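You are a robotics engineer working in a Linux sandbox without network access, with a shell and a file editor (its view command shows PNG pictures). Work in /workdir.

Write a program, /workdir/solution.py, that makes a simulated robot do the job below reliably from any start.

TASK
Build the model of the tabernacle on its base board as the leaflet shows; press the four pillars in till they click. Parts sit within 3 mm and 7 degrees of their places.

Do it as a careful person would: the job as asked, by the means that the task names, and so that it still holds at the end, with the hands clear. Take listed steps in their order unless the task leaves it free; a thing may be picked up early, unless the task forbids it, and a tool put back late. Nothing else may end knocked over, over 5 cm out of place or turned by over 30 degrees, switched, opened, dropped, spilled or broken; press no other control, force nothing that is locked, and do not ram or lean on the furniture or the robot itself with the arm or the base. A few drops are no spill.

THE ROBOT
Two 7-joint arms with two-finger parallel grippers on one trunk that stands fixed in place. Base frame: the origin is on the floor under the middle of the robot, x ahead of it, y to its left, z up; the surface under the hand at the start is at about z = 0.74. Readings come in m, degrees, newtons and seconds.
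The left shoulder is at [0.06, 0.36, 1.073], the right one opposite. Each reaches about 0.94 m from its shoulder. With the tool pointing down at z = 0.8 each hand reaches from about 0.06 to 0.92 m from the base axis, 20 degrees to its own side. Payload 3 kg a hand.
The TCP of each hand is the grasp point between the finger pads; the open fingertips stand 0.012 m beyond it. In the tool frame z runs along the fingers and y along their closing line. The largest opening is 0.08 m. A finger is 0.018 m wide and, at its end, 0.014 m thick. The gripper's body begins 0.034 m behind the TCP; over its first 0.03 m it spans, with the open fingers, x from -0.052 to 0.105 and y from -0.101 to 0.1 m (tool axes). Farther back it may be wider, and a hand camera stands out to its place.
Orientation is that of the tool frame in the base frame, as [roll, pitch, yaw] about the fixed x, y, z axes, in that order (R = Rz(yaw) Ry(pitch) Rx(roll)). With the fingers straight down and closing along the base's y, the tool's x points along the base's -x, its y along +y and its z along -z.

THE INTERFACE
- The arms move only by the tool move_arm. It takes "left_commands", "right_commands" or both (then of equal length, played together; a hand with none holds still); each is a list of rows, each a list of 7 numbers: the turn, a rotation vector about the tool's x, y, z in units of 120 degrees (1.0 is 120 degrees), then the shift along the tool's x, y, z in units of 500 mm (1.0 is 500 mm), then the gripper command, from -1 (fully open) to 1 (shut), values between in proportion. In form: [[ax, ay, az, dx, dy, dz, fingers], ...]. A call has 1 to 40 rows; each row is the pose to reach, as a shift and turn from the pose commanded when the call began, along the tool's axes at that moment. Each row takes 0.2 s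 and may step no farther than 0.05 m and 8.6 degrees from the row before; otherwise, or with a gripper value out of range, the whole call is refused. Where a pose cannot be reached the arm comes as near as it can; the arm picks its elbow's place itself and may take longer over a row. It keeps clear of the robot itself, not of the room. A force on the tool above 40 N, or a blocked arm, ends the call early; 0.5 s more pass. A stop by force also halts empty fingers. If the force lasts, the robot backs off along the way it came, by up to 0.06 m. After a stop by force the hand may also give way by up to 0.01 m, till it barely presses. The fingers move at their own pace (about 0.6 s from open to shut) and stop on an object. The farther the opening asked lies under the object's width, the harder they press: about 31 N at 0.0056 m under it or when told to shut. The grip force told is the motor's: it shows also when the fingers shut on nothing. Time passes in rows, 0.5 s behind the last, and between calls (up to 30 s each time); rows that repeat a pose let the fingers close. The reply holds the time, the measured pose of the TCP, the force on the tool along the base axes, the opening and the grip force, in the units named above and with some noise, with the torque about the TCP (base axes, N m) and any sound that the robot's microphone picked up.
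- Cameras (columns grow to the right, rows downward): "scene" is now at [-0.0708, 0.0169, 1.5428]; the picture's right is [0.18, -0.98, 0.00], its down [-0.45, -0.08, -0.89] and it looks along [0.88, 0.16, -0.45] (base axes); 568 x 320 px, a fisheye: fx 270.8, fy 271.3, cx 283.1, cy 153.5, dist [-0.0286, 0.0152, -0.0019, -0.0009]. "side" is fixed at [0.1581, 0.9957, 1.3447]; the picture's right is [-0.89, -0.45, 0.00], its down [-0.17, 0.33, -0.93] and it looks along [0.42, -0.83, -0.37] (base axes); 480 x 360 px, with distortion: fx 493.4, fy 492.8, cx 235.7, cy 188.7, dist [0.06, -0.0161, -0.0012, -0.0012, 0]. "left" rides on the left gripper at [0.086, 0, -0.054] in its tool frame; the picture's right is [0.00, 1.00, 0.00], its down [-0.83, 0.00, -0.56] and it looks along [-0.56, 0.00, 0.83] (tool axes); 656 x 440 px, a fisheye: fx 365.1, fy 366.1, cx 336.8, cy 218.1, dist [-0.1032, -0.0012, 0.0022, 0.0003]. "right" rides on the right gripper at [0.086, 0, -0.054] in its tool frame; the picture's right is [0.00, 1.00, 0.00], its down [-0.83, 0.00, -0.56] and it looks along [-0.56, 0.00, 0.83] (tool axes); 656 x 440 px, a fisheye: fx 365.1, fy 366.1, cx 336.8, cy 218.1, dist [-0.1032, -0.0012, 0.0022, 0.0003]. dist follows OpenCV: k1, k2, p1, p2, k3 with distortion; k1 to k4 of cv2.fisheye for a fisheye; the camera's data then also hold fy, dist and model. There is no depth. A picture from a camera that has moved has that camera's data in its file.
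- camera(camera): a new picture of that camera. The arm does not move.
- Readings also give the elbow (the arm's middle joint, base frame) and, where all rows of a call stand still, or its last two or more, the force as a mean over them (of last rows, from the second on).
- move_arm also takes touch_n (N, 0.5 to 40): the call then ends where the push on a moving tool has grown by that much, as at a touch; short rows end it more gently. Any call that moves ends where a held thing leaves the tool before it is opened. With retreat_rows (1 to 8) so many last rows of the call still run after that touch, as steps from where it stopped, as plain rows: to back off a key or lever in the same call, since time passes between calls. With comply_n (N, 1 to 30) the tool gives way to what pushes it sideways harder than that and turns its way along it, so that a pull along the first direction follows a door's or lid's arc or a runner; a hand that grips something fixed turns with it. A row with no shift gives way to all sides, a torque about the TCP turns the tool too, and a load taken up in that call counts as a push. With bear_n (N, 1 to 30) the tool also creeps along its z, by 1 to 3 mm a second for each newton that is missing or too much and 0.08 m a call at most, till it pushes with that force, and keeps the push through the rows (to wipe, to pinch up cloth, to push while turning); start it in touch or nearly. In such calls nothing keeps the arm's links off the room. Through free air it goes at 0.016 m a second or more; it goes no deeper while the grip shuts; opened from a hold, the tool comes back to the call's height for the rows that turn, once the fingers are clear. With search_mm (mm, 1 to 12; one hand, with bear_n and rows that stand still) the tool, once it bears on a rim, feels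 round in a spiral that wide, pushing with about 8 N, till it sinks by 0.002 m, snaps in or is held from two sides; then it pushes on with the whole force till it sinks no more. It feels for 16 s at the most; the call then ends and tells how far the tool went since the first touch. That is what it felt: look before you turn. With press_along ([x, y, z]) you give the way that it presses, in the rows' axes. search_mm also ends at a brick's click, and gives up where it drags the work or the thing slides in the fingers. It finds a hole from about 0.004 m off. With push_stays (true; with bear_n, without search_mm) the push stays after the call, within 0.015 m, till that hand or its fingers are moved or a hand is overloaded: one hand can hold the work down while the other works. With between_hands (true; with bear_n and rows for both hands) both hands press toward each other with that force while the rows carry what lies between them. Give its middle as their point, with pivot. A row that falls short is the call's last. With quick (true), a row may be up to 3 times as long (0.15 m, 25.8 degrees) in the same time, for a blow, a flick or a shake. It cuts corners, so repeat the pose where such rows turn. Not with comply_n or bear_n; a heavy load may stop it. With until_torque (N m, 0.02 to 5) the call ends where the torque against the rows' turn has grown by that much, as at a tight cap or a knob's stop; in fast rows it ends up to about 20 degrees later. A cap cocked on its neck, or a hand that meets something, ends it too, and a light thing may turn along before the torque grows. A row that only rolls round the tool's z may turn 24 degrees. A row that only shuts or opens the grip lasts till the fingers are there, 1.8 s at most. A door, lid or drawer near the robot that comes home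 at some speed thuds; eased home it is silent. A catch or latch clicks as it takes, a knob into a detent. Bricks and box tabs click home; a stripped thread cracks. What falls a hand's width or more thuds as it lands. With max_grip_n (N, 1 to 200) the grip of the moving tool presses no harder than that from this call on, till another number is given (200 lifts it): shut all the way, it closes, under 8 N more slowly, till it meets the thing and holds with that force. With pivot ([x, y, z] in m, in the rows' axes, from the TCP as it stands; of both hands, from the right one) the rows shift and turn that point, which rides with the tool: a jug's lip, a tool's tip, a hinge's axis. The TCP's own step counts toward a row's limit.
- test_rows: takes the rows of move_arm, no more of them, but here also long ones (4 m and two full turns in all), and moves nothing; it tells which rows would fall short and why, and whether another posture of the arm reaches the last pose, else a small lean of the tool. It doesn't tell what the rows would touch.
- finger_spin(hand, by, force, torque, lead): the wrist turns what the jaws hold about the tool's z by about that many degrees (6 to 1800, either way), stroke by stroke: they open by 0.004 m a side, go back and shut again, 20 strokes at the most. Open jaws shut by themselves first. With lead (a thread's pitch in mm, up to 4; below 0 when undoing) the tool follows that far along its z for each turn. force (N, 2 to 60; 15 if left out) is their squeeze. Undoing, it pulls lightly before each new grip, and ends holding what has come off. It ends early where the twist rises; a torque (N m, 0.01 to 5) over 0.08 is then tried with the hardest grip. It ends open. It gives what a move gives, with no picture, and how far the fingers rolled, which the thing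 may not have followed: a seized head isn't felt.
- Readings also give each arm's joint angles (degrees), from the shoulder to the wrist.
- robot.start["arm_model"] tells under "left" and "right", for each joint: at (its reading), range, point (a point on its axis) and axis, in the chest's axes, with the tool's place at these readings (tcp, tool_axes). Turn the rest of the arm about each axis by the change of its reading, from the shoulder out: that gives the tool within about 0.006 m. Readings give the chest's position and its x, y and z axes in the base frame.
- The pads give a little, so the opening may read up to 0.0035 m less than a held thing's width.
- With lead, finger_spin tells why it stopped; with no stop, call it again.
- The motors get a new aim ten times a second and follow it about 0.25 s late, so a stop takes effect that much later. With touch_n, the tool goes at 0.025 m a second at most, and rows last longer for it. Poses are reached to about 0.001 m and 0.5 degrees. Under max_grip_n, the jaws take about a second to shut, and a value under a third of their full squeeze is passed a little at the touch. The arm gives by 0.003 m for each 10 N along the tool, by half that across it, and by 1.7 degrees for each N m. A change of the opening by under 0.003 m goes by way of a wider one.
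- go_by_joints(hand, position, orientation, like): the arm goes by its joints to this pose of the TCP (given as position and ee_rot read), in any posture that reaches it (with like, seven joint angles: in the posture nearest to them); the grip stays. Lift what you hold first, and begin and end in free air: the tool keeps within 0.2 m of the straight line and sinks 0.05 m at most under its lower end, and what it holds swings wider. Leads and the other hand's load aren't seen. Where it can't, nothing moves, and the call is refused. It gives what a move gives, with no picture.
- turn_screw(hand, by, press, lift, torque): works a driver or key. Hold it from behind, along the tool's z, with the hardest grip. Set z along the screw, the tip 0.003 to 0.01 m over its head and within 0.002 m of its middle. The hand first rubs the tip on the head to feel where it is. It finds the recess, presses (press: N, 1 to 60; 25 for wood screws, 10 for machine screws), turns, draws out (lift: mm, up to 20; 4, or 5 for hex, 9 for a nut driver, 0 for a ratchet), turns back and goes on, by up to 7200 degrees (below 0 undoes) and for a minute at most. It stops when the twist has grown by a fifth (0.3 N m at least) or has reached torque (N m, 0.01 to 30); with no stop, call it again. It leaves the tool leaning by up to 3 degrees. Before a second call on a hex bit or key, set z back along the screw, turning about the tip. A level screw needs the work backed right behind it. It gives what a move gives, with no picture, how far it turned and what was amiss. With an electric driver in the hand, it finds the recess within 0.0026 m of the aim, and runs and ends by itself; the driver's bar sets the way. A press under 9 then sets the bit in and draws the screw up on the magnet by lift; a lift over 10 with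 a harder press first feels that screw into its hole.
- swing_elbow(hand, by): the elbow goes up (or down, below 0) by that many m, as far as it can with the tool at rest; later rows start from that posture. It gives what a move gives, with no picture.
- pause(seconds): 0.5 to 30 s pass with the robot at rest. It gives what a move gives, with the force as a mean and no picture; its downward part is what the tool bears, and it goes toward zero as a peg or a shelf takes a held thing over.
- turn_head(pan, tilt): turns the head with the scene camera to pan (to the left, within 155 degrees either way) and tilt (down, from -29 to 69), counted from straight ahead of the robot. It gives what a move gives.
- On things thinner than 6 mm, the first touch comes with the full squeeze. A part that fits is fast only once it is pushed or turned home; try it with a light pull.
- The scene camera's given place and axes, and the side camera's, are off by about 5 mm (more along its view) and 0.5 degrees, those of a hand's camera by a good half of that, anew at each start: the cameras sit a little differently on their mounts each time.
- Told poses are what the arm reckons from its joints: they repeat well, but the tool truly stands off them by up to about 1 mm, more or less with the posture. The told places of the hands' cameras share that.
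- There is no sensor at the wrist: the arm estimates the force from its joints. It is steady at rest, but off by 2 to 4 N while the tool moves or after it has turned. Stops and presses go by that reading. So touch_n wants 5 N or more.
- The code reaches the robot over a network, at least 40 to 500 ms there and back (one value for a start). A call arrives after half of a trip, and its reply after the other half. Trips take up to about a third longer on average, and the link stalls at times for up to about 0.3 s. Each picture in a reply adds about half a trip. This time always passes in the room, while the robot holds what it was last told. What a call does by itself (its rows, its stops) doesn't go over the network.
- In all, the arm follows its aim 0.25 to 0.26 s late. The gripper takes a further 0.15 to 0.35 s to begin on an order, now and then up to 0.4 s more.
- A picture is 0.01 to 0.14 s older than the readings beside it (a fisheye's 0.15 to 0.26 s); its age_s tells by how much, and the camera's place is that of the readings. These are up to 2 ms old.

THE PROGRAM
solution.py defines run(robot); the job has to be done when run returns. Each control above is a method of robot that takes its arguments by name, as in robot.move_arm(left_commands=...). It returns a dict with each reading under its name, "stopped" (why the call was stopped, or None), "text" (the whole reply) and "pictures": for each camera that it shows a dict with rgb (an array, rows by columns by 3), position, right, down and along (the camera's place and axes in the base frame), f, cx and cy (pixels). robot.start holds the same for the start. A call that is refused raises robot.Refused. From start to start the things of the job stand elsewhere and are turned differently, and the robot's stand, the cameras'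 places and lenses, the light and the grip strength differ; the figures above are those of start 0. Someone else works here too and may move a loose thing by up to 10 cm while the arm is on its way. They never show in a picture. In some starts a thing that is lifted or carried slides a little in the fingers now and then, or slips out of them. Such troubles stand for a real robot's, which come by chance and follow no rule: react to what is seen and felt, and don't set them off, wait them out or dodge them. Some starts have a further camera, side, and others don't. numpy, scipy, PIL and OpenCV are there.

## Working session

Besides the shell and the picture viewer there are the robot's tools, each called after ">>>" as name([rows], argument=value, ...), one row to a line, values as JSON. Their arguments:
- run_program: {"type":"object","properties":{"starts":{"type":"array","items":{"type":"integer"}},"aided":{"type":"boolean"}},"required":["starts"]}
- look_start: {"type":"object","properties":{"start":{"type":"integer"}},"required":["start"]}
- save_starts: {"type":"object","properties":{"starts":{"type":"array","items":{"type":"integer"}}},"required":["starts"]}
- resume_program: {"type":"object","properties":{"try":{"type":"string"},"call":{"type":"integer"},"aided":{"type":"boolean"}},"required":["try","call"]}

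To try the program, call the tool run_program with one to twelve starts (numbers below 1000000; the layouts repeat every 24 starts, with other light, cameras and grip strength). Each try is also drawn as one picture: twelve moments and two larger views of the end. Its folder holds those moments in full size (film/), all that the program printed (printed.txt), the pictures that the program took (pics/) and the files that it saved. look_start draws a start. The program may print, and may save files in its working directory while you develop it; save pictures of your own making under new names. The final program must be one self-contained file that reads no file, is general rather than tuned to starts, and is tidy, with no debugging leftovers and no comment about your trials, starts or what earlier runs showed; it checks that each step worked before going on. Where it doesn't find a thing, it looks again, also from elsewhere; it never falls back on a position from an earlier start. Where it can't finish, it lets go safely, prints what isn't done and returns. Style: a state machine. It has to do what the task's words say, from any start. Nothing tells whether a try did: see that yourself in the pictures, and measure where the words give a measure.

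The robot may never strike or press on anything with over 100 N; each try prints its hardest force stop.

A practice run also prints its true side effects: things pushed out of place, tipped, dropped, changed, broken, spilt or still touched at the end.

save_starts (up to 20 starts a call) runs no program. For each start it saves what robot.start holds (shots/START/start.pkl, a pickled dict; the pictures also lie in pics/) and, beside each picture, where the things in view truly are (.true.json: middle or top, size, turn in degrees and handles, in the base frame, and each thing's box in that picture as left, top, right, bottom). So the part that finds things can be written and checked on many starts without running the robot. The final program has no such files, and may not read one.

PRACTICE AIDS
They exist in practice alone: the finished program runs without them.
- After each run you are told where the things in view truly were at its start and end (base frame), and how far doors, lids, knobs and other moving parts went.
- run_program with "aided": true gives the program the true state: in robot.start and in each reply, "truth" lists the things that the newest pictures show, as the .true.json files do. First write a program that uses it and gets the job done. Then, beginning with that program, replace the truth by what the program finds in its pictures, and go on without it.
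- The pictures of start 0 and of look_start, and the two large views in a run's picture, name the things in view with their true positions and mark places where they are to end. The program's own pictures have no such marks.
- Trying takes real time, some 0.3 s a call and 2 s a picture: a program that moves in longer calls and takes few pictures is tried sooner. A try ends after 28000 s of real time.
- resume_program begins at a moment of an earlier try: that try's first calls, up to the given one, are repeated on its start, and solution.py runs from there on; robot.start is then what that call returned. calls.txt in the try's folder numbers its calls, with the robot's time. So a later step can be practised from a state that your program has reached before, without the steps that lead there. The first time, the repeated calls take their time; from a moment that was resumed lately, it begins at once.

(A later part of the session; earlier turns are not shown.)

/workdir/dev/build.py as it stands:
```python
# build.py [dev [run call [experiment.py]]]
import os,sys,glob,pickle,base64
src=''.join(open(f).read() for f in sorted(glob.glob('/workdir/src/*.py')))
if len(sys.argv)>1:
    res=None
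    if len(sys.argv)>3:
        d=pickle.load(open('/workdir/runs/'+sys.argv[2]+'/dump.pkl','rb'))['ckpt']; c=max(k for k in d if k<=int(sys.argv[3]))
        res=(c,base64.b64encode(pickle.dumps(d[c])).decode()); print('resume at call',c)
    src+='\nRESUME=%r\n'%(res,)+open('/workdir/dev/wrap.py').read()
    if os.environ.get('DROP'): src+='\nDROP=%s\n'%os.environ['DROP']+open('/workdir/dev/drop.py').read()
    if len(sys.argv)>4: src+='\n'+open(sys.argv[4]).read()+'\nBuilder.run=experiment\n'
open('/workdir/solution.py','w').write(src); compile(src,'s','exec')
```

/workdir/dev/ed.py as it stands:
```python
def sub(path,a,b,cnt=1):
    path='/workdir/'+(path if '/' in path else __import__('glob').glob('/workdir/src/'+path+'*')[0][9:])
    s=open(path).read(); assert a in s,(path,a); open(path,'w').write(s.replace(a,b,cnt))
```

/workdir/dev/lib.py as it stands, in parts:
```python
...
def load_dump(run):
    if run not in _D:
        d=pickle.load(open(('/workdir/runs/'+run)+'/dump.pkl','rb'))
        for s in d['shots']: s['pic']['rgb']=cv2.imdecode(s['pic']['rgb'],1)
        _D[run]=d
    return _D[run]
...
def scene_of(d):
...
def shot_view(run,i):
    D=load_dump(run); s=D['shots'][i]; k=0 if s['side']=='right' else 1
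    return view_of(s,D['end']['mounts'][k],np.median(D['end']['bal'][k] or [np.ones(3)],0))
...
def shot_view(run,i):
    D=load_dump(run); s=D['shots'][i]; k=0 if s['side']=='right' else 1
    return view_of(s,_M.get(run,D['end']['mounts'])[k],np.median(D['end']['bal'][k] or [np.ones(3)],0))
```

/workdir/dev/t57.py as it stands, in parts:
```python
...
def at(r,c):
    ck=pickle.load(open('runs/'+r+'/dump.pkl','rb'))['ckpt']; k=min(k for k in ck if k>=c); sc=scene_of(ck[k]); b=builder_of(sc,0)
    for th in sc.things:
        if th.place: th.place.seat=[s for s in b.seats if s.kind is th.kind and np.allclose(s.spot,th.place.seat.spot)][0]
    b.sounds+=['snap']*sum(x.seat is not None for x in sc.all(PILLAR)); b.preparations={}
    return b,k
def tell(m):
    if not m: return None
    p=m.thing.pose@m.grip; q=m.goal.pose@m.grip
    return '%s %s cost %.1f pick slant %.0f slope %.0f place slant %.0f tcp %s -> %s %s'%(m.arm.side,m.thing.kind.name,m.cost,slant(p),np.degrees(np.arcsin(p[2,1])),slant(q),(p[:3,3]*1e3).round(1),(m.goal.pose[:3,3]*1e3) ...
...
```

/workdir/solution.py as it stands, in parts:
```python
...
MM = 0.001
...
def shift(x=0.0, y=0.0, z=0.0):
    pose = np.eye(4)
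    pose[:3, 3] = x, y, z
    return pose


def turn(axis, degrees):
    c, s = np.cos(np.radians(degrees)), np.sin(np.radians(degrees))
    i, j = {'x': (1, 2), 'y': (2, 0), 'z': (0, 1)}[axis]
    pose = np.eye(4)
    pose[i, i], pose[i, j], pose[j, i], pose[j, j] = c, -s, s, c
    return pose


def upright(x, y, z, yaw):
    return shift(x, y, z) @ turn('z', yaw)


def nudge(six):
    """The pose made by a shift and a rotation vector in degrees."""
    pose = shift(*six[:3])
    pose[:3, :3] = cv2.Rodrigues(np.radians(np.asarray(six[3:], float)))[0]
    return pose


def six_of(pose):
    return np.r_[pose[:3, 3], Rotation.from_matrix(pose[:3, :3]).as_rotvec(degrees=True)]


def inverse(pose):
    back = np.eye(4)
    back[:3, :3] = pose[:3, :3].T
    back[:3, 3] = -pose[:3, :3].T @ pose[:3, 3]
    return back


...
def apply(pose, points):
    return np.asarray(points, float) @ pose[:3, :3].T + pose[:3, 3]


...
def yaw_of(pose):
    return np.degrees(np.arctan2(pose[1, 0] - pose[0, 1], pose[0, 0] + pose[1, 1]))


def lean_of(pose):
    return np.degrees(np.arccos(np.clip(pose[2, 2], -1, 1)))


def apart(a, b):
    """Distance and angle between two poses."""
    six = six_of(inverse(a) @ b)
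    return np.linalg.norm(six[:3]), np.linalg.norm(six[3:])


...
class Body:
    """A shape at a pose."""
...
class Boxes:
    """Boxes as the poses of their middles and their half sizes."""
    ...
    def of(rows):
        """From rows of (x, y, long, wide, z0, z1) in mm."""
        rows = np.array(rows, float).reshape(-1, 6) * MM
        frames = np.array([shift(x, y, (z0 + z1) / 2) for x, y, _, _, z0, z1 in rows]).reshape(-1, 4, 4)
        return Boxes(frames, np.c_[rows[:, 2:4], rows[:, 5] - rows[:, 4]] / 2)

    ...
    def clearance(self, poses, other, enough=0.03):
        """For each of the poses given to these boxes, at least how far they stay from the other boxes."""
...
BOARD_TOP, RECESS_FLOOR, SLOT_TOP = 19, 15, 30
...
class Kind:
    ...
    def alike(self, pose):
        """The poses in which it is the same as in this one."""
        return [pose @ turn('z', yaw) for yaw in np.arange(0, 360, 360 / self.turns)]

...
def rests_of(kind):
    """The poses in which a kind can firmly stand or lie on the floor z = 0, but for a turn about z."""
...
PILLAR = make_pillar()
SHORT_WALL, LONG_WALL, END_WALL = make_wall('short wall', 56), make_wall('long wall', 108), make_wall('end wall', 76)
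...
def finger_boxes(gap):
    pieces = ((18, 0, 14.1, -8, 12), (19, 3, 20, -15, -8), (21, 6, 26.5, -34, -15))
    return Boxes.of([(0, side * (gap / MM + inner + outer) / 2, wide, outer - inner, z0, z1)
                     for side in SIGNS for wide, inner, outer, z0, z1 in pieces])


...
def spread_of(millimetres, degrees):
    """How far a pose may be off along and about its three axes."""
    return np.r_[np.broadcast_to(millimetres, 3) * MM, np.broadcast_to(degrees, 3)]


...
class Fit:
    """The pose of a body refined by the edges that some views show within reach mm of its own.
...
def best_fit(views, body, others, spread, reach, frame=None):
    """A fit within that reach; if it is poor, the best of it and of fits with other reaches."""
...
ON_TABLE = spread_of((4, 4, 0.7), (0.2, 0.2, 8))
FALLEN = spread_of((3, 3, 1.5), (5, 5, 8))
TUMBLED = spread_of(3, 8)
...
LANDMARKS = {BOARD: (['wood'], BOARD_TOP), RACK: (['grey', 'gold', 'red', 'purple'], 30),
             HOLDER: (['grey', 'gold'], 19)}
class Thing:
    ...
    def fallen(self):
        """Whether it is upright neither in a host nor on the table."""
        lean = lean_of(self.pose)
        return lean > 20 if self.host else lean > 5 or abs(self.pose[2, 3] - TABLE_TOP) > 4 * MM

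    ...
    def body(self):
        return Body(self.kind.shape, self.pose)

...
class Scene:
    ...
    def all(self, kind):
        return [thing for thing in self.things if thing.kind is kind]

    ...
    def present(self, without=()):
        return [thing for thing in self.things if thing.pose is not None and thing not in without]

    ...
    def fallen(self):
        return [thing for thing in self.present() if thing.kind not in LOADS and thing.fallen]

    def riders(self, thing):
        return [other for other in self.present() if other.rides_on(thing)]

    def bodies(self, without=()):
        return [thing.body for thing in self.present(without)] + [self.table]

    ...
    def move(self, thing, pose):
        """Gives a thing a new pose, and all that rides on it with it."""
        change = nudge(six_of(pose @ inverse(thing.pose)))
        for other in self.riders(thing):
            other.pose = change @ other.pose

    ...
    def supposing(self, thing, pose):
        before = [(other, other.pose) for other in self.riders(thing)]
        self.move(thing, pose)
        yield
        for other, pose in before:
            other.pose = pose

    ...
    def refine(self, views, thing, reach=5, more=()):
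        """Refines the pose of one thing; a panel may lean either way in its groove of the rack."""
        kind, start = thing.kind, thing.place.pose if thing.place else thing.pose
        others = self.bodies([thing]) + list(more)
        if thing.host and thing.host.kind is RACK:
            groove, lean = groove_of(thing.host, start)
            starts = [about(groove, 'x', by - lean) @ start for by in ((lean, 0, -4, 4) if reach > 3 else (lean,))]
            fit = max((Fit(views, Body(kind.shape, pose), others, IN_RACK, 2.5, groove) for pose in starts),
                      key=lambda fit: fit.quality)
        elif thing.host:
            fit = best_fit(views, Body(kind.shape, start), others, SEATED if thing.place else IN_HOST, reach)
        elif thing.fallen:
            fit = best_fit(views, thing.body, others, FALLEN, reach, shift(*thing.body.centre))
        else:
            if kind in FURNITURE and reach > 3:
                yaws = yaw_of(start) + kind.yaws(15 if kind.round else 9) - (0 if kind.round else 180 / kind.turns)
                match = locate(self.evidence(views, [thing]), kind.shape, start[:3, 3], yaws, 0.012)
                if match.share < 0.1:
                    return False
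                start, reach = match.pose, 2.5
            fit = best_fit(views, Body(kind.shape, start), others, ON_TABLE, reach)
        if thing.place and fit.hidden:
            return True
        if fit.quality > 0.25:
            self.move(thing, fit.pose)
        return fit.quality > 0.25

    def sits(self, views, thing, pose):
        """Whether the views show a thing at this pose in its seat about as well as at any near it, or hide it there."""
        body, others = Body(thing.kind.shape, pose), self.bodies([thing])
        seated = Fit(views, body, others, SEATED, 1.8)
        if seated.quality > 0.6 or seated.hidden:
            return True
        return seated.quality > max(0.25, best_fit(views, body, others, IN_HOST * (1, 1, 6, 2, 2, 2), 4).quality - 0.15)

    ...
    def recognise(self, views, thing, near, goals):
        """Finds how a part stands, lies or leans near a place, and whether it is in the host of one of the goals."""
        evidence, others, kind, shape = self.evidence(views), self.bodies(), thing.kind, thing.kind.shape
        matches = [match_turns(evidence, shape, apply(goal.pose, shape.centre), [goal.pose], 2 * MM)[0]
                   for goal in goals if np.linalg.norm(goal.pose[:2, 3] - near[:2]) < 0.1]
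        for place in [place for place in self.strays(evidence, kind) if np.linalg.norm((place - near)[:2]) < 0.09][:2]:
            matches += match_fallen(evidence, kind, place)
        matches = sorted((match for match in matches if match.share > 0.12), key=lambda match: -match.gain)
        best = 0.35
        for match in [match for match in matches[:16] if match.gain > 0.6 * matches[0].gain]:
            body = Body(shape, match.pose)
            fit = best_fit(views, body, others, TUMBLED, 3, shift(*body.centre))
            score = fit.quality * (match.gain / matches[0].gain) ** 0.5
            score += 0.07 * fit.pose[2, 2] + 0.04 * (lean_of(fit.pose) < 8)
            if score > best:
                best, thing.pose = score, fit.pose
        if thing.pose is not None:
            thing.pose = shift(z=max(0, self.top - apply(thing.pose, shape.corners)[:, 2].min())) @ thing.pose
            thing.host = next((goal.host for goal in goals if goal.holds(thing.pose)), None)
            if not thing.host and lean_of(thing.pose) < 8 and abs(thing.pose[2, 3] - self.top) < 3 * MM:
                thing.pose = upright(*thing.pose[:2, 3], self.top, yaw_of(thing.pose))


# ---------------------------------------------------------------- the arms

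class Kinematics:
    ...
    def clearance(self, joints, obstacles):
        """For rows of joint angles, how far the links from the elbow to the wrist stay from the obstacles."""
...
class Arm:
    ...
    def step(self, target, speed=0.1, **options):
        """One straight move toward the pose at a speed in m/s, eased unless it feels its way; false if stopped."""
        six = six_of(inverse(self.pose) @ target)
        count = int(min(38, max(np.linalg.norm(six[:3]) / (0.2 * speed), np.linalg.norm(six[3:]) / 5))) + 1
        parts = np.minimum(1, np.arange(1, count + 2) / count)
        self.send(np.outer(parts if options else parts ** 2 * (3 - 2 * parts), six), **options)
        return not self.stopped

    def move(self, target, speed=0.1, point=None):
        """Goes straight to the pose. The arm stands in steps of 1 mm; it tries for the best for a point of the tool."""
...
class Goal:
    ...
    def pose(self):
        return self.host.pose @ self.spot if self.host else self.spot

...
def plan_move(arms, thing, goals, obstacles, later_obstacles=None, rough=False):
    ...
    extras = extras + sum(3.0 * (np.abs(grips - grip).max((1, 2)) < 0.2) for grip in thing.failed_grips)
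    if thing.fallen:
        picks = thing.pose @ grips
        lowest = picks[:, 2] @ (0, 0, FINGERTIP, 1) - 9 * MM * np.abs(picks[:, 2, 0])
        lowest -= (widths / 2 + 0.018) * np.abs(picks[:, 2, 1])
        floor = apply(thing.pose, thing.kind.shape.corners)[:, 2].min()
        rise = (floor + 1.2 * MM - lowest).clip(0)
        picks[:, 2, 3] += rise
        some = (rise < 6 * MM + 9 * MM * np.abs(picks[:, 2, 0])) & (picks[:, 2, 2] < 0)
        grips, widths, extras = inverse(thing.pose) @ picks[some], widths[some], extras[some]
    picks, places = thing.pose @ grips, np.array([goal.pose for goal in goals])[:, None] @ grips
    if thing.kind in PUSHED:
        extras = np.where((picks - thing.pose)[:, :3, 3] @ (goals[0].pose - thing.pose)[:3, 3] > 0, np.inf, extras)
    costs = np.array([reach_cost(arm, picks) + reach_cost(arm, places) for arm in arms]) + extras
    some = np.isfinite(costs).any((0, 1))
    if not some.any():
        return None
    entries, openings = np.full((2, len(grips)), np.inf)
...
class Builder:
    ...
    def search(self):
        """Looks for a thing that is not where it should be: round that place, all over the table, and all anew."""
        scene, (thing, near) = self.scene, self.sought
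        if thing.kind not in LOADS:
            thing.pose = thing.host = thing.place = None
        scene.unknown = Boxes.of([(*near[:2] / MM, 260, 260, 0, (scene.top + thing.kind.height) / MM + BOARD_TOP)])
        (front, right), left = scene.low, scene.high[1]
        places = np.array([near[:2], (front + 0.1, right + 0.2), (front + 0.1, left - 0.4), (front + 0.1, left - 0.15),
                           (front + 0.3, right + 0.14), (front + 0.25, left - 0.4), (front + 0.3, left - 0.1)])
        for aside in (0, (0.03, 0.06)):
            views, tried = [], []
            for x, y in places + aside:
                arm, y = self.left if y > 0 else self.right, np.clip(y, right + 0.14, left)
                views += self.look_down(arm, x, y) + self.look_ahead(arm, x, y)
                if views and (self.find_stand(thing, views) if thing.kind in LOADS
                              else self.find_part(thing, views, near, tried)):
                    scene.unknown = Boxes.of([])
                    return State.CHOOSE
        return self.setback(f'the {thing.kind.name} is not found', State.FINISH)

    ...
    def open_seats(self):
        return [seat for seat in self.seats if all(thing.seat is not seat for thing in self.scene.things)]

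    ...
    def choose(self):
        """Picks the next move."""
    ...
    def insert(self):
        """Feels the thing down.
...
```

```bash
cd /workdir; export OMP_NUM_THREADS=1 OPENBLAS_NUM_THREADS=1; cat > /tmp/e3.py <<'EOF'
import sys; sys.path.insert(0,'/workdir/dev')
from ed import sub
# lying things
sub('e',"""        elif thing.fallen:
            fit = best_fit(views, thing.body, others, FALLEN, reach, shift(*thing.body.centre))
""","""        elif thing.fallen:
            fit = self.fit_fallen(views, thing, others, reach)
""")
sub('e',"""    def sits(self, views, thing, pose):""","""    def fit_fallen(self, views, thing, others, reach):
        \"\"\"Fits a part that has fallen: flat on the table if that looks about as right, and never sunk into it.\"\"\"
        shape, middle = thing.kind.shape, shift(*thing.body.centre)
        fit = best_fit(views, thing.body, others, FALLEN, reach, middle)
        rest = self.nearest_rest(thing.kind, fit.pose)
        if rest is not None:
            flat = Fit(views, Body(shape, rest), others, LYING, 3, middle)
            fit = flat if flat.quality > fit.quality - 0.06 else fit
        fit.pose = self.raised(shape, fit.pose)
        return fit

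    def raised(self, shape, pose):
        \"\"\"The pose, raised as far as the shape would reach into the table there.\"\"\"
        return shift(z=max(0, self.top - apply(pose, shape.corners)[:, 2].min())) @ pose

    def nearest_rest(self, kind, pose):
        \"\"\"The pose near this one in which a kind rests firmly on the table, or None.\"\"\"
        centre = apply(pose, kind.shape.centre)
        rest = max((same for rest in rests_of(kind) for same in kind.alike(rest)), key=lambda rest: rest[2] @ pose[2])
        rest = turn('z', yaw_of(pose @ inverse(rest))) @ rest
        rest = shift(*(centre - apply(rest, kind.shape.centre))[:2], self.top) @ rest
        near = abs(apply(rest, kind.shape.centre)[2] - centre[2]) < 4 * MM and apart(rest, pose)[1] < 10
        return rest if near else None

    def sits(self, views, thing, pose):""")
sub('e',"key=lambda rest: rest[2] @ pose[2])","key=lambda rest: rest[2] @ up)")
sub('e',"""        centre = apply(pose, kind.shape.centre)
        rest = max(""","""        centre, up = apply(pose, kind.shape.centre), pose[2] * (1, 1, 1, 0)
        rest = max(""")
sub('e',"""FALLEN = spread_of(""","""LYING = spread_of((4, 4, 0.1), (0.05, 0.05, 8))
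FALLEN = spread_of(""")
sub('e',"""            thing.pose = shift(z=max(0, self.top - apply(thing.pose, shape.corners)[:, 2].min())) @ thing.pose
""","""            thing.pose = self.raised(shape, thing.pose)
""")
sub('e',"""                thing.pose = upright(*thing.pose[:2, 3], self.top, yaw_of(thing.pose))
""","""                thing.pose = upright(*thing.pose[:2, 3], self.top, yaw_of(thing.pose))
            elif not thing.host:
                self.refine(views, thing, 2.5)
""")
# things that lie on a stand go along with it
sub('e',"""    def bodies(self, without=()):""","""    def carried(self, thing):
        \"\"\"What moves with a thing: its riders and, if it is a stand, what has fallen onto it.\"\"\"
        def lies_on(part):
            over = np.all(np.abs(apply(inverse(thing.pose), part.body.centre)[:2]) < thing.kind.shape.high[:2])
            return over and apply(part.pose, part.kind.shape.corners)[:, 2].min() > self.top + 3 * MM

        loose = [part for part in self.fallen() if not part.host] if thing.kind in LANDMARKS else []
        return self.riders(thing) + list(filter(lies_on, loose))

    def bodies(self, without=()):""")
sub('e',"""        \"\"\"Gives a thing a new pose, and all that rides on it with it.\"\"\"
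        change = nudge(six_of(pose @ inverse(thing.pose)))
        for other in self.riders(thing):""","""        \"\"\"Gives a thing a new pose, and all that it carries with it.\"\"\"
        change = nudge(six_of(pose @ inverse(thing.pose)))
        for other in self.carried(thing):""")
sub('e',"before = [(other, other.pose) for other in self.riders(thing)]","before = [(other, other.pose) for other in self.present()]")
# round things must be gripped below their middle
sub('g',"""        some = (rise < 6 * MM + 9 * MM * np.abs(picks[:, 2, 0])) & (picks[:, 2, 2] < 0)
""","""        most = (3 if thing.kind is PILLAR else 6) * MM + 9 * MM * np.abs(picks[:, 2, 0])
        some = (rise < most) & (picks[:, 2, 2] < 0)
""")
# a search begins above all that may lie there
sub('h',"""        scene.unknown = Boxes.of([(*near[:2] / MM, 260, 260, 0, (scene.top + thing.kind.height) / MM + BOARD_TOP)])
""","""        ceiling = scene.top + thing.kind.height + BOARD_TOP * MM
        scene.unknown = Boxes.of([(*near[:2] / MM, 260, 260, 0, ceiling / MM)])
        for arm in self.arms:
            if finger_boxes(arm.gap).clearance(arm.pose, scene.unknown)[0] < 0:
                arm.step(shift(z=min(0.12, ceiling + 0.02 - arm.pose[2, 3])) @ arm.pose)
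""")
EOF
python3 /tmp/e3.py && python3 dev/build.py && python3 dev/lint.py; cp dev/sol_043.py solution.py; sed -n 13,60p dev/lib.py | grep -n "def " 
cat > dev/t58.py <<'EOF'
import sys; sys.path.insert(0,'dev')
from t57 import *
def views_of(run,idx): return [shot_view(run,i) for i in idx]
for run,kind,idx in (('044_start62',PILLAR,(150,154,158,165,166,170,173,174,181)),('044_start26',LONG_WALL,(204,210))):
  D=load_dump(run)
  for i in idx:
    sc=scene_of(D['shots'][i]['state']); p=[t for t in sc.fallen() if t.kind is kind][0]; v=views_of(run,[i]); b4=p.pose
    f0=best_fit(v,p.body,sc.bodies([p]),FALLEN,5,shift(*p.body.centre)); t0=time.time()
    f=sc.fit_fallen(v,p,sc.bodies([p]),5); c=lambda P:(apply(P,kind.shape.centre)*1e3).round(1)
    print(i,'before',c(b4),'free q%.2f'%f0.quality,c(f0.pose),'lean %.1f'%lean_of(f0.pose),'| new q%.2f'%f.quality,c(f.pose),'lean %.1f'%lean_of(f.pose),'d %.1f %.1f'%(apart(b4,f.pose)[0]*1e3,apart(b4,f.pose)[1]),'%.1fs'%(time.time()-t0))
for c in (788,813,819,845,941,967,1007,1014,1042):
    b,k=at('044_start62',c); sc=b.scene; p=[t for t in sc.all(PILLAR) if not t.seat][0]; seat=b.open_seats()[0]
    p.pose=sc.nearest_rest(PILLAR,p.pose); t0=time.time(); b.choose()
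    print(k,(p.body.centre*1e3).round(1),'drag' if b.move and b.move.width is None else '',tell(b.move),'%.0fs'%(time.time()-t0),flush=True)
EOF
python3 dev/t58.py
```

```text
long lines 0 lines 2676
9:def tile(ims,cols):
14:def repoint(solids,origin):
22:def load_dump(run):
28:def place_of(t,seat):
30:def scene_of(d):
42:def shot_view(run,i):
46:def shot_view(run,i):
150 before [ 751.6 -528.2  747. ] free q0.81 [ 751.7 -527.8  746. ] lean 84.2 | new q0.81 [ 751.7 -527.8  749.6] lean 84.2 d 1.5 5.2 0.1s
154 before [ 725.4 -516.9  747.4] free q0.89 [ 724.9 -516.9  745.9] lean 90.4 | new q0.89 [ 724.9 -516.9  747.6] lean 90.4 d 0.6 1.0 0.0s
158 before [ 736.7 -507.5  747.8] free q0.83 [ 736.7 -509.1  746. ] lean 91.6 | new q0.83 [ 736.7 -509.1  748.3] lean 91.6 d 2.1 0.9 0.0s
165 before [ 746.8 -496.3  747.8] free q0.87 [ 747.  -496.2  746.3] lean 92.2 | new q0.87 [ 747.  -496.2  748.7] lean 92.2 d 2.3 1.7 0.0s
166 before [ 747.  -496.2  746.3] free q0.90 [ 746.6 -496.4  745.8] lean 90.5 | new q0.90 [ 746.6 -496.4  747.7] lean 90.5 d 0.8 1.8 0.0s
170 before [567.4  85.  745.6] free q0.89 [568.9  84.5 745.8] lean 89.4 | new q0.89 [568.9  84.5 747.1] lean 89.4 d 1.7 1.3 0.0s
173 before [567.   85.  746.7] free q0.89 [566.4  85.1 746. ] lean 90.0 | new q0.89 [566.4  85.1 747.4] lean 90.0 d 1.7 1.3 0.0s
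174 before [566.4  85.1 746. ] free q0.61 [565.   85.3 745.4] lean 88.3 | new q0.61 [565.   85.3 747.1] lean 88.3 d 1.2 1.7 0.1s
181 before [566.1  87.8 746.8] free q0.83 [565.8  87.3 745.2] lean 88.5 | new q0.80 [565.3  87.6 746.7] lean 88.8 d 0.7 6.9 0.0s
204 before [746.2  71.2 757.2] free q0.83 [746.4  70.2 756.2] lean 90.0 | new q0.83 [746.4  70.2 756.2] lean 90.0 d 1.4 0.3 0.0s
210 before [746.3  71.1 757.2] free q0.83 [746.6  69.9 756.2] lean 90.0 | new q0.83 [746.6  69.9 756.2] lean 90.0 d 1.4 0.3 0.0s
788 [ 758.  -540.2  746.7] drag right pillar cost 41.1 pick slant 30 slope -14 place slant 30 tcp [ 689.8 -547.   780.1] -> [ 778. -492.  746.]  6s
813 [ 751.6 -528.2  746.7] drag right pillar cost 37.9 pick slant 15 slope -0 place slant 15 tcp [ 719.  -549.9  767.1] -> [ 807. -484.  746.]  6s
819 [ 751.7 -527.8  746.7] drag right pillar cost 37.8 pick slant 15 slope -0 place slant 15 tcp [ 719.1 -549.4  767.1] -> [ 807. -484.  746.]  6s
845 [ 724.9 -516.9  746.7]  right pillar cost 3.4 pick slant 6 slope 0 place slant 6 tcp [ 720.4 -533.8  754.1] -> [521.  85. 746.]  1s
941 [567.4  85.  746.7]  right pillar cost 21.6 pick slant 14 slope -0 place slant 75 tcp [566.6  85.8 755. ] -> [ 661. -493.  741.]  0s
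967 [566.4  85.1 746.7]  right pillar cost 24.1 pick slant 14 slope -0 place slant 75 tcp [565.6  85.9 755. ] -> [ 661. -493.  741.]  0s
1007 [566.1  87.8 746.7]  right pillar cost 24.0 pick slant 14 slope -0 place slant 75 tcp [565.3  88.5 755. ] -> [ 661. -493.  741.]  0s
1014 [565.8  87.3 746.7]  right pillar cost 24.0 pick slant 14 slope -0 place slant 75 tcp [565.   88.1 755. ] -> [ 661. -493.  741.]  0s
1042 [566.6  87.2 746.7]  right pillar cost 24.0 pick slant 14 slope -0 place slant 75 tcp [565.8  87.9 755. ] -> [ 661. -493.  741.]  0s
```

```bash
cd /workdir; ls; wc -l solution.py src/*.py; cmp solution.py dev/sol_043.py && echo same; diff -r /tmp/src_043 src
```

```text
dev
mont.py
pics
runs
shots
solution.py
src
start0
tab.py
up.py
v
  2635 solution.py
   309 src/a_geometry.py
   294 src/b_kit.py
   284 src/c_edges.py
   191 src/d_silhouettes.py
   319 src/e_scene.py
   192 src/f_arm.py
   518 src/g_planner.py
   569 src/h_builder.py
  5311 total
same
diff -r /tmp/src_043/e_scene.py src/e_scene.py
6a7
> LYING = spread_of((4, 4, 0.1), (0.05, 0.05, 8))
89a91,99
>     def carried(self, thing):
>         """What moves with a thing: its riders and, if it is a stand, what has fallen onto it."""
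>         def lies_on(part):
>             over = np.all(np.abs(apply(inverse(thing.pose), part.body.centre)[:2]) < thing.kind.shape.high[:2])
>             return over and apply(part.pose, part.kind.shape.corners)[:, 2].min() > self.top + 3 * MM
> 
>         loose = [part for part in self.fallen() if not part.host] if thing.kind in LANDMARKS else []
>         return self.riders(thing) + list(filter(lies_on, loose))
> 
98c108
<         """Gives a thing a new pose, and all that rides on it with it."""
---
>         """Gives a thing a new pose, and all that it carries with it."""
100c110
<         for other in self.riders(thing):
---
>         for other in self.carried(thing):
105c115
<         before = [(other, other.pose) for other in self.riders(thing)]
---
>         before = [(other, other.pose) for other in self.present()]
136c146
<             fit = best_fit(views, thing.body, others, FALLEN, reach, shift(*thing.body.centre))
---
>             fit = self.fit_fallen(views, thing, others, reach)
150a161,184
>     def fit_fallen(self, views, thing, others, reach):
>         """Fits a part that has fallen: flat on the table if that looks about as right, and never sunk into it."""
>         shape, middle = thing.kind.shape, shift(*thing.body.centre)
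>         fit = best_fit(views, thing.body, others, FALLEN, reach, middle)
>         rest = self.nearest_rest(thing.kind, fit.pose)
>         if rest is not None:
>             flat = Fit(views, Body(shape, rest), others, LYING, 3, middle)
>             fit = flat if flat.quality > fit.quality - 0.06 else fit
>         fit.pose = self.raised(shape, fit.pose)
>         return fit
> 
>     def raised(self, shape, pose):
>         """The pose, raised as far as the shape would reach into the table there."""
>         return shift(z=max(0, self.top - apply(pose, shape.corners)[:, 2].min())) @ pose
> 
>     def nearest_rest(self, kind, pose):
>         """The pose near this one in which a kind rests firmly on the table, or None."""
>         centre, up = apply(pose, kind.shape.centre), pose[2] * (1, 1, 1, 0)
>         rest = max((same for rest in rests_of(kind) for same in kind.alike(rest)), key=lambda rest: rest[2] @ up)
>         rest = turn('z', yaw_of(pose @ inverse(rest))) @ rest
>         rest = shift(*(centre - apply(rest, kind.shape.centre))[:2], self.top) @ rest
>         near = abs(apply(rest, kind.shape.centre)[2] - centre[2]) < 4 * MM and apart(rest, pose)[1] < 10
>         return rest if near else None
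> 
280c314
<             thing.pose = shift(z=max(0, self.top - apply(thing.pose, shape.corners)[:, 2].min())) @ thing.pose
---
>             thing.pose = self.raised(shape, thing.pose)
283a318,319
>             elif not thing.host:
>                 self.refine(views, thing, 2.5)
diff -r /tmp/src_043/g_planner.py src/g_planner.py
121c121,122
<         some = (rise < 6 * MM + 9 * MM * np.abs(picks[:, 2, 0])) & (picks[:, 2, 2] < 0)
---
>         most = (3 if thing.kind is PILLAR else 6) * MM + 9 * MM * np.abs(picks[:, 2, 0])
>         some = (rise < most) & (picks[:, 2, 2] < 0)
diff -r /tmp/src_043/h_builder.py src/h_builder.py
181c181,185
<         scene.unknown = Boxes.of([(*near[:2] / MM, 260, 260, 0, (scene.top + thing.kind.height) / MM + BOARD_TOP)])
---
>         ceiling = scene.top + thing.kind.height + BOARD_TOP * MM
>         scene.unknown = Boxes.of([(*near[:2] / MM, 260, 260, 0, ceiling / MM)])
>         for arm in self.arms:
>             if finger_boxes(arm.gap).clearance(arm.pose, scene.unknown)[0] < 0:
>                 arm.step(shift(z=min(0.12, ceiling + 0.02 - arm.pose[2, 3])) @ arm.pose)
```

```bash
cd /workdir; cat dev/t58.py; cat dev/build.py
```

```text
import sys; sys.path.insert(0,'dev')
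from t57 import *
def views_of(run,idx): return [shot_view(run,i) for i in idx]
for run,kind,idx in (('044_start62',PILLAR,(150,154,158,165,166,170,173,174,181)),('044_start26',LONG_WALL,(204,210))):
  D=load_dump(run)
  for i in idx:
    sc=scene_of(D['shots'][i]['state']); p=[t for t in sc.fallen() if t.kind is kind][0]; v=views_of(run,[i]); b4=p.pose
    f0=best_fit(v,p.body,sc.bodies([p]),FALLEN,5,shift(*p.body.centre)); t0=time.time()
    f=sc.fit_fallen(v,p,sc.bodies([p]),5); c=lambda P:(apply(P,kind.shape.centre)*1e3).round(1)
    print(i,'before',c(b4),'free q%.2f'%f0.quality,c(f0.pose),'lean %.1f'%lean_of(f0.pose),'| new q%.2f'%f.quality,c(f.pose),'lean %.1f'%lean_of(f.pose),'d %.1f %.1f'%(apart(b4,f.pose)[0]*1e3,apart(b4,f.pose)[1]),'%.1fs'%(time.time()-t0))
for c in (788,813,819,845,941,967,1007,1014,1042):
    b,k=at('044_start62',c); sc=b.scene; p=[t for t in sc.all(PILLAR) if not t.seat][0]; seat=b.open_seats()[0]
    p.pose=sc.nearest_rest(PILLAR,p.pose); t0=time.time(); b.choose()
    print(k,(p.body.centre*1e3).round(1),'drag' if b.move and b.move.width is None else '',tell(b.move),'%.0fs'%(time.time()-t0),flush=True)
# build.py [dev [run call [experiment.py]]]
import os,sys,glob,pickle,base64
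src=''.join(open(f).read() for f in sorted(glob.glob('/workdir/src/*.py')))
if len(sys.argv)>1:
    res=None
    if len(sys.argv)>3:
        d=pickle.load(open('/workdir/runs/'+sys.argv[2]+'/dump.pkl','rb'))['ckpt']; c=max(k for k in d if k<=int(sys.argv[3]))
        res=(c,base64.b64encode(pickle.dumps(d[c])).decode()); print('resume at call',c)
    src+='\nRESUME=%r\n'%(res,)+open('/workdir/dev/wrap.py').read()
    if os.environ.get('DROP'): src+='\nDROP=%s\n'%os.environ['DROP']+open('/workdir/dev/drop.py').read()
    if len(sys.argv)>4: src+='\n'+open(sys.argv[4]).read()+'\nBuilder.run=experiment\n'
open('/workdir/solution.py','w').write(src); compile(src,'s','exec')
```

```bash
cd /workdir; export OMP_NUM_THREADS=1 OPENBLAS_NUM_THREADS=1; cat > dev/t59.py <<'E'
import sys; sys.path.insert(0,'dev')
from t57 import *
def views_of(run,idx): return [shot_view(run,i) for i in idx]
for run,kind,idx in (('044_start62',PILLAR,(150,154,158,165,166,170,173,174,181)),('044_start26',LONG_WALL,(204,210))):
  D=load_dump(run)
  for i in idx:
    sc=scene_of(D['shots'][i]['state']); p=[t for t in sc.fallen() if t.kind is kind][0]; v=views_of(run,[i]); b4=p.pose
    others=sc.bodies([p]); middle=shift(*p.body.centre)
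    f0=best_fit(v,p.body,others,FALLEN,5,middle)
    pose=f0.pose
    centre, up = apply(pose, kind.shape.centre), pose[2] * (1, 1, 1, 0)
    rest = max((same for rest in rests_of(kind) for same in kind.alike(rest)), key=lambda rest: rest[2] @ up)
    rest = turn('z', yaw_of(pose @ inverse(rest))) @ rest
    rest = shift(*(centre - apply(rest, kind.shape.centre))[:2], sc.top) @ rest
    dz=(apply(rest, kind.shape.centre)[2] - centre[2])*1e3
    flat=Fit(v, Body(kind.shape, rest), others, LYING, 3, middle)
    c=lambda P:(apply(P,kind.shape.centre)*1e3).round(1)
    print(i,'free q%.2f'%f0.quality,c(pose),'lean %.1f'%lean_of(pose),'dz %.1f ang %.1f'%(dz,apart(rest,pose)[1]),'flat q%.2f'%flat.quality,c(flat.pose),'lean %.1f'%lean_of(flat.pose))
E
timeout 500 python3 dev/t59.py; sed -n 125,200p src/e_scene.py
```

```text
150 free q0.81 [ 751.7 -527.8  746. ] lean 84.2 dz 0.7 ang 6.0 flat q0.74 [ 751.9 -527.6  746.7] lean 88.8
154 free q0.89 [ 724.9 -516.9  745.9] lean 90.4 dz 0.8 ang 4.7 flat q0.75 [ 724.8 -517.   746.7] lean 88.8
158 free q0.83 [ 736.7 -509.1  746. ] lean 91.6 dz 0.8 ang 7.2 flat q0.71 [ 736.8 -508.6  746.7] lean 88.8
165 free q0.87 [ 747.  -496.2  746.3] lean 92.2 dz 0.5 ang 3.5 flat q0.75 [ 747.1 -496.3  746.7] lean 88.8
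166 free q0.90 [ 746.6 -496.4  745.8] lean 90.5 dz 1.0 ang 2.0 flat q0.79 [ 746.7 -496.4  746.7] lean 88.8
170 free q0.89 [568.9  84.5 745.8] lean 89.4 dz 1.0 ang 0.8 flat q0.82 [568.6  84.7 746.7] lean 88.8
173 free q0.89 [566.4  85.1 746. ] lean 90.0 dz 0.8 ang 1.3 flat q0.78 [566.4  85.2 746.7] lean 88.8
174 free q0.61 [565.   85.3 745.4] lean 88.3 dz 1.3 ang 0.7 flat q0.50 [565.5  84.5 746.7] lean 88.8
181 free q0.83 [565.8  87.3 745.2] lean 88.5 dz 1.5 ang 6.5 flat q0.80 [565.3  87.6 746.7] lean 88.8
204 free q0.83 [746.4  70.2 756.2] lean 90.0 dz -11.3 ang 2.7 flat q0.00 [746.4  70.2 745. ] lean 90.0
210 free q0.83 [746.6  69.9 756.2] lean 90.0 dz -11.2 ang 2.7 flat q0.00 [746.6  69.9 745. ] lean 90.0
        bodies = self.bodies(without)
        return [Evidence(view, bodies) for view in views]

    def confirm(self, views, thing, reach=5, more=()):
        """Refines the pose of a thing, and first that of what it stands in; says whether it is seen about there."""
        if thing.host and not self.confirm(views, thing.host, reach, more) and thing.host.host is None:
            return False
        return self.refine(views, thing, reach, more)

    def refine(self, views, thing, reach=5, more=()):
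        """Refines the pose of one thing; a panel may lean either way in its groove of the rack."""
        kind, start = thing.kind, thing.place.pose if thing.place else thing.pose
        others = self.bodies([thing]) + list(more)
        if thing.host and thing.host.kind is RACK:
            groove, lean = groove_of(thing.host, start)
            starts = [about(groove, 'x', by - lean) @ start for by in ((lean, 0, -4, 4) if reach > 3 else (lean,))]
            fit = max((Fit(views, Body(kind.shape, pose), others, IN_RACK, 2.5, groove) for pose in starts),
                      key=lambda fit: fit.quality)
        elif thing.host:
            fit = best_fit(views, Body(kind.shape, start), others, SEATED if thing.place else IN_HOST, reach)
        elif thing.fallen:
            fit = self.fit_fallen(views, thing, others, reach)
        else:
            if kind in FURNITURE and reach > 3:
                yaws = yaw_of(start) + kind.yaws(15 if kind.round else 9) - (0 if kind.round else 180 / kind.turns)
                match = locate(self.evidence(views, [thing]), kind.shape, start[:3, 3], yaws, 0.012)
                if match.share < 0.1:
                    return False
                start, reach = match.pose, 2.5
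            fit = best_fit(views, Body(kind.shape, start), others, ON_TABLE, reach)
        if thing.place and fit.hidden:
            return True
        if fit.quality > 0.25:
            self.move(thing, fit.pose)
        return fit.quality > 0.25

    def fit_fallen(self, views, thing, others, reach):
        """Fits a part that has fallen: flat on the table if that looks about as right, and never sunk into it."""
        shape, middle = thing.kind.shape, shift(*thing.body.centre)
        fit = best_fit(views, thing.body, others, FALLEN, reach, middle)
        rest = self.nearest_rest(thing.kind, fit.pose)
        if rest is not None:
            flat = Fit(views, Body(shape, rest), others, LYING, 3, middle)
            fit = flat if flat.quality > fit.quality - 0.06 else fit
        fit.pose = self.raised(shape, fit.pose)
        return fit

    def raised(self, shape, pose):
        """The pose, raised as far as the shape would reach into the table there."""
        return shift(z=max(0, self.top - apply(pose, shape.corners)[:, 2].min())) @ pose

    def nearest_rest(self, kind, pose):
        """The pose near this one in which a kind rests firmly on the table, or None."""
        centre, up = apply(pose, kind.shape.centre), pose[2] * (1, 1, 1, 0)
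        rest = max((same for rest in rests_of(kind) for same in kind.alike(rest)), key=lambda rest: rest[2] @ up)
        rest = turn('z', yaw_of(pose @ inverse(rest))) @ rest
        rest = shift(*(centre - apply(rest, kind.shape.centre))[:2], self.top) @ rest
        near = abs(apply(rest, kind.shape.centre)[2] - centre[2]) < 4 * MM and apart(rest, pose)[1] < 10
        return rest if near else None

    def sits(self, views, thing, pose):
        """Whether the views show a thing at this pose in its seat about as well as at any near it, or hide it there."""
        body, others = Body(thing.kind.shape, pose), self.bodies([thing])
        seated = Fit(views, body, others, SEATED, 1.8)
        if seated.quality > 0.6 or seated.hidden:
            return True
        return seated.quality > max(0.25, best_fit(views, body, others, IN_HOST * (1, 1, 6, 2, 2, 2), 4).quality - 0.15)

    def likeness(self, views, thing, pose, frame, more):
        """How well the views agree with a thing and its riders at about this pose, or tilted about the frame."""
        with self.supposing(thing, pose):
            return Fit(views, thing.body, self.bodies([thing]) + more, FALLEN, 4, frame).quality

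    def find_table(self, views):
        """Finds the table top. The room's wall stands at its right edge, and unknown things on a table to its left."""
        evidence = [Evidence(view, []) for view in views]
```

```bash
cd /workdir; export OMP_NUM_THREADS=1 OPENBLAS_NUM_THREADS=1; sed -i 's/^LYING = spread_of((4, 4, 0.1), (0.05, 0.05, 8))/LYING = spread_of((4, 4, 1), (0.05, 0.05, 8))/' src/e_scene.py; python3 dev/build.py; timeout 500 python3 dev/t59.py; cp dev/sol_043.py solution.py; head -20 dev/t57.py; sed -n 1,12p src/e_scene.py
```

```text
150 free q0.81 [ 751.7 -527.8  746. ] lean 84.2 dz 0.7 ang 6.0 flat q0.74 [ 751.9 -527.6  746.7] lean 88.8
154 free q0.89 [ 724.9 -516.9  745.9] lean 90.4 dz 0.8 ang 4.7 flat q0.84 [ 724.9 -517.5  745.2] lean 88.8
158 free q0.83 [ 736.7 -509.1  746. ] lean 91.6 dz 0.8 ang 7.2 flat q0.79 [ 736.8 -509.   745.2] lean 88.8
165 free q0.87 [ 747.  -496.2  746.3] lean 92.2 dz 0.5 ang 3.5 flat q0.76 [ 747.  -496.4  746.6] lean 88.8
166 free q0.90 [ 746.6 -496.4  745.8] lean 90.5 dz 1.0 ang 2.0 flat q0.81 [ 746.6 -496.5  746.3] lean 88.8
170 free q0.89 [568.9  84.5 745.8] lean 89.4 dz 1.0 ang 0.8 flat q0.87 [569.   84.3 745.7] lean 88.8
173 free q0.89 [566.4  85.1 746. ] lean 90.0 dz 0.8 ang 1.3 flat q0.87 [566.7  84.8 745.6] lean 88.8
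174 free q0.61 [565.   85.3 745.4] lean 88.3 dz 1.3 ang 0.7 flat q0.60 [565.1  85.2 745.5] lean 88.8
181 free q0.83 [565.8  87.3 745.2] lean 88.5 dz 1.5 ang 6.5 flat q0.80 [565.4  87.6 746.4] lean 88.8
204 free q0.83 [746.4  70.2 756.2] lean 90.0 dz -11.3 ang 2.7 flat q0.00 [746.4  70.2 745. ] lean 90.0
210 free q0.83 [746.6  69.9 756.2] lean 90.0 dz -11.2 ang 2.7 flat q0.00 [746.6  69.9 745. ] lean 90.0
import sys; sys.path.insert(0,'dev')
from dry import *
def at(r,c):
    ck=pickle.load(open('runs/'+r+'/dump.pkl','rb'))['ckpt']; k=min(k for k in ck if k>=c); sc=scene_of(ck[k]); b=builder_of(sc,0)
    for th in sc.things:
        if th.place: th.place.seat=[s for s in b.seats if s.kind is th.kind and np.allclose(s.spot,th.place.seat.spot)][0]
    b.sounds+=['snap']*sum(x.seat is not None for x in sc.all(PILLAR)); b.preparations={}
    return b,k
def tell(m):
    if not m: return None
    p=m.thing.pose@m.grip; q=m.goal.pose@m.grip
    return '%s %s cost %.1f pick slant %.0f slope %.0f place slant %.0f tcp %s -> %s %s'%(m.arm.side,m.thing.kind.name,m.cost,slant(p),np.degrees(np.arcsin(p[2,1])),slant(q),(p[:3,3]*1e3).round(1),(m.goal.pose[:3,3]*1e3).round(0),'seat' if m.goal.seat else '')
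if __name__=='__main__':
  for c in (788,813,819,845,941,967,1007,1014,1042):
    b,k=at('044_start62',c); sc=b.scene; p=[t for t in sc.all(PILLAR) if not t.seat][0]; seat=b.open_seats()[0]
    goals=[Goal(s,sc.one(BOARD),seat.depth,seat) for s in PILLAR.alike(seat.spot)]
    t0=time.time()
    print(k,'pillar',(p.body.centre*1e3).round(1),'axis',p.pose[:3,2].round(2),'seat',(goals[0].pose[:3,3]*1e3).round(0))
    print('   direct',tell(b.planner.plan(p,goals)),'%.0fs'%(time.time()-t0)); print('   holder',tell(b.planner.clear_away(p)),'%.0fs'%(time.time()-t0),flush=True)


# ---------------------------------------------------------------- what is known of the scene

# How far a pose may be off, by how the thing stands.
ON_TABLE = spread_of((4, 4, 0.7), (0.2, 0.2, 8))
LYING = spread_of((4, 4, 1), (0.05, 0.05, 8))
FALLEN = spread_of((3, 3, 1.5), (5, 5, 8))
TUMBLED = spread_of(3, 8)
IN_HOST = spread_of((2, 2, 0.5), (3, 3, 2))
SEATED = spread_of((1, 1, 0.3), (0.4, 0.4, 2))
IN_RACK = spread_of((1.5, 0.5, 0.5), (2, 0.1, 0.7))
```

```bash
cd /workdir; export OMP_NUM_THREADS=1 OPENBLAS_NUM_THREADS=1; sed -i 's/fit = flat if flat.quality > fit.quality - 0.06 else fit/fit = flat if flat.quality > fit.quality - 0.12 else fit/' src/e_scene.py; cat dev/drop.py; grep -n "DROP=" runs/044_start62/solution.py 2>/dev/null | head; ls runs | tail -30; ls runs/044_start62
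```

```text
# ======== practice hook: let things go on purpose. DROP=dict(steps=(..), p=chance, rise=share of drops during the rise)
_carry=Builder.carry; _RNG=[]; _DONE=set()
def _dcarry(s):
    m=s.move; arm=m.arm
    if not _RNG: _RNG.append(np.random.default_rng(int(abs(s.scene.low[0]*1e3+m.goal.pose[0,3]*1e6))+DROP.get('seed',0)))
    rng=_RNG[0]
    if m.goal.seat and id(m.thing) not in _DONE and m.goal.seat.step in DROP.get('on',DROP['steps']):
        _DONE.add(id(m.thing))
        if rng.random()<DROP['p']:
            top=s.hover(arm.pose,s.load()); f=rng.uniform(0.15,1)
            if rng.random()<DROP['rise']:
                P=shift(*rng.normal(size=2)*DROP.get('jit',0)*MM,f*max(0.03,(top-arm.pose)[2,3]))@arm.pose; mode='rise'
            else:
                arm.move(top,0.06); way=plan_way(arm,s.hover(s.aim(),s.load()),s.scene.obstacles(),s.load()) or []
                J=[arm.joints]+[j for _,j in way]; f=rng.uniform(0,0.7); k=f*(len(J)-1); i=int(k); mode='way'
                for pose,j in way[:i]:
                    if max(np.divide(apart(arm.pose,pose),(2*MM,1)))>1: arm.swing(pose,j)
                j=J[i]+(k-i)*(J[min(i+1,len(J)-1)]-J[i]); P=arm.kinematics.forward(j[None])[0][0]
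                if max(np.divide(apart(arm.pose,P),(2*MM,1)))>1: arm.swing(P,j)
            arm.move(P,0.06); log('DROPPING',m.thing.kind.name,mode,'%.2f'%f,'at',(arm.pose@s.held)[:3,3]*1e3); print('[%d] drop %s %s'%(_CALLS[0],m.thing.kind.name,mode),end='; ')
            arm.open(arm.width+3.5*MM); raise Dropped
    return _carry(s)
Builder.carry=_dcarry
_init=Builder.__init__
def _dinit(s,r):
    _init(s,r); s._all=s.seats; s.preparations={k:v for k,v in s.preparations.items() if k in DROP['steps']}; s._skip=[x for x in s.seats if x.step not in DROP['steps']]
Builder.__init__=_dinit
_open=Builder.open_seats
Builder.open_seats=lambda s:[x for x in _open(s) if x not in s._skip]
_sb2=Builder.setback
def _dsb(s,what,state):
    r=_sb2(s,what,state); s.setbacks=min(s.setbacks,20) if _CALLS[0]<2200 else 99
    if state is State.FINISH and s.open_seats():
        lost=[t for t in s.scene.things if t.pose is None]
        kind=lost[0].kind if lost else next((t.kind for t in s.scene.present() if t.kind not in LOADS and t.fallen and any(x.kind is t.kind for x in s.open_seats())),s.open_seats()[0].kind)
        for t in lost: s.scene.things.remove(t)
        s.scene.unknown=Boxes.of([])
        s._skip+=[x for x in s.open_seats() if x.kind is kind][-1:]+[x for x in s.open_seats() if x.host is kind or (kind is PILLAR and x.step==6)]
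        print('  SKIP',kind.name); return State.CHOOSE
    return r
Builder.setback=_dsb
_rec=Scene.recognise
def _drec(s,views,thing,near,goals):
    t0=time.process_time(); _rec(s,views,thing,near,goals)
    tr=[(t['name'],t.get('centre')) for t in (_TRUTH[0] or []) if t.get('centre') and np.linalg.norm(np.array(t['centre'][:2])-near[:2])<0.08]
    log('RECOGNISED',thing.kind.name,None if thing.pose is None else (thing.body.centre*1e3,'lean %.0f'%lean_of(thing.pose),thing.host and thing.host.kind.name),'%.0fs'%(time.process_time()-t0),tr)
Scene.recognise=_drec
2741:DROP=dict(steps=(2,3,4,5,6),on=(2,3,4,5,6),p=0.22,rise=0.7,seed=11,jit=1.5)
2742:# ======== practice hook: let things go on purpose. DROP=dict(steps=(..), p=chance, rise=share of drops during the rise)
040_start151
041_start151
042_start152
042_start153
042_start154
042_start155
042_start156
042_start157
042_start158
042_start159
042_start160
042_start161
042_start162
042_start163
043_start164
043_start165
043_start166
043_start167
043_start168
043_start169
043_start170
043_start171
043_start172
043_start173
043_start174
043_start175
044_start26
044_start33
044_start62
044_start69
calls.txt
dump.pkl
film
film.png
log.txt
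pics
printed.txt
solution.py
```

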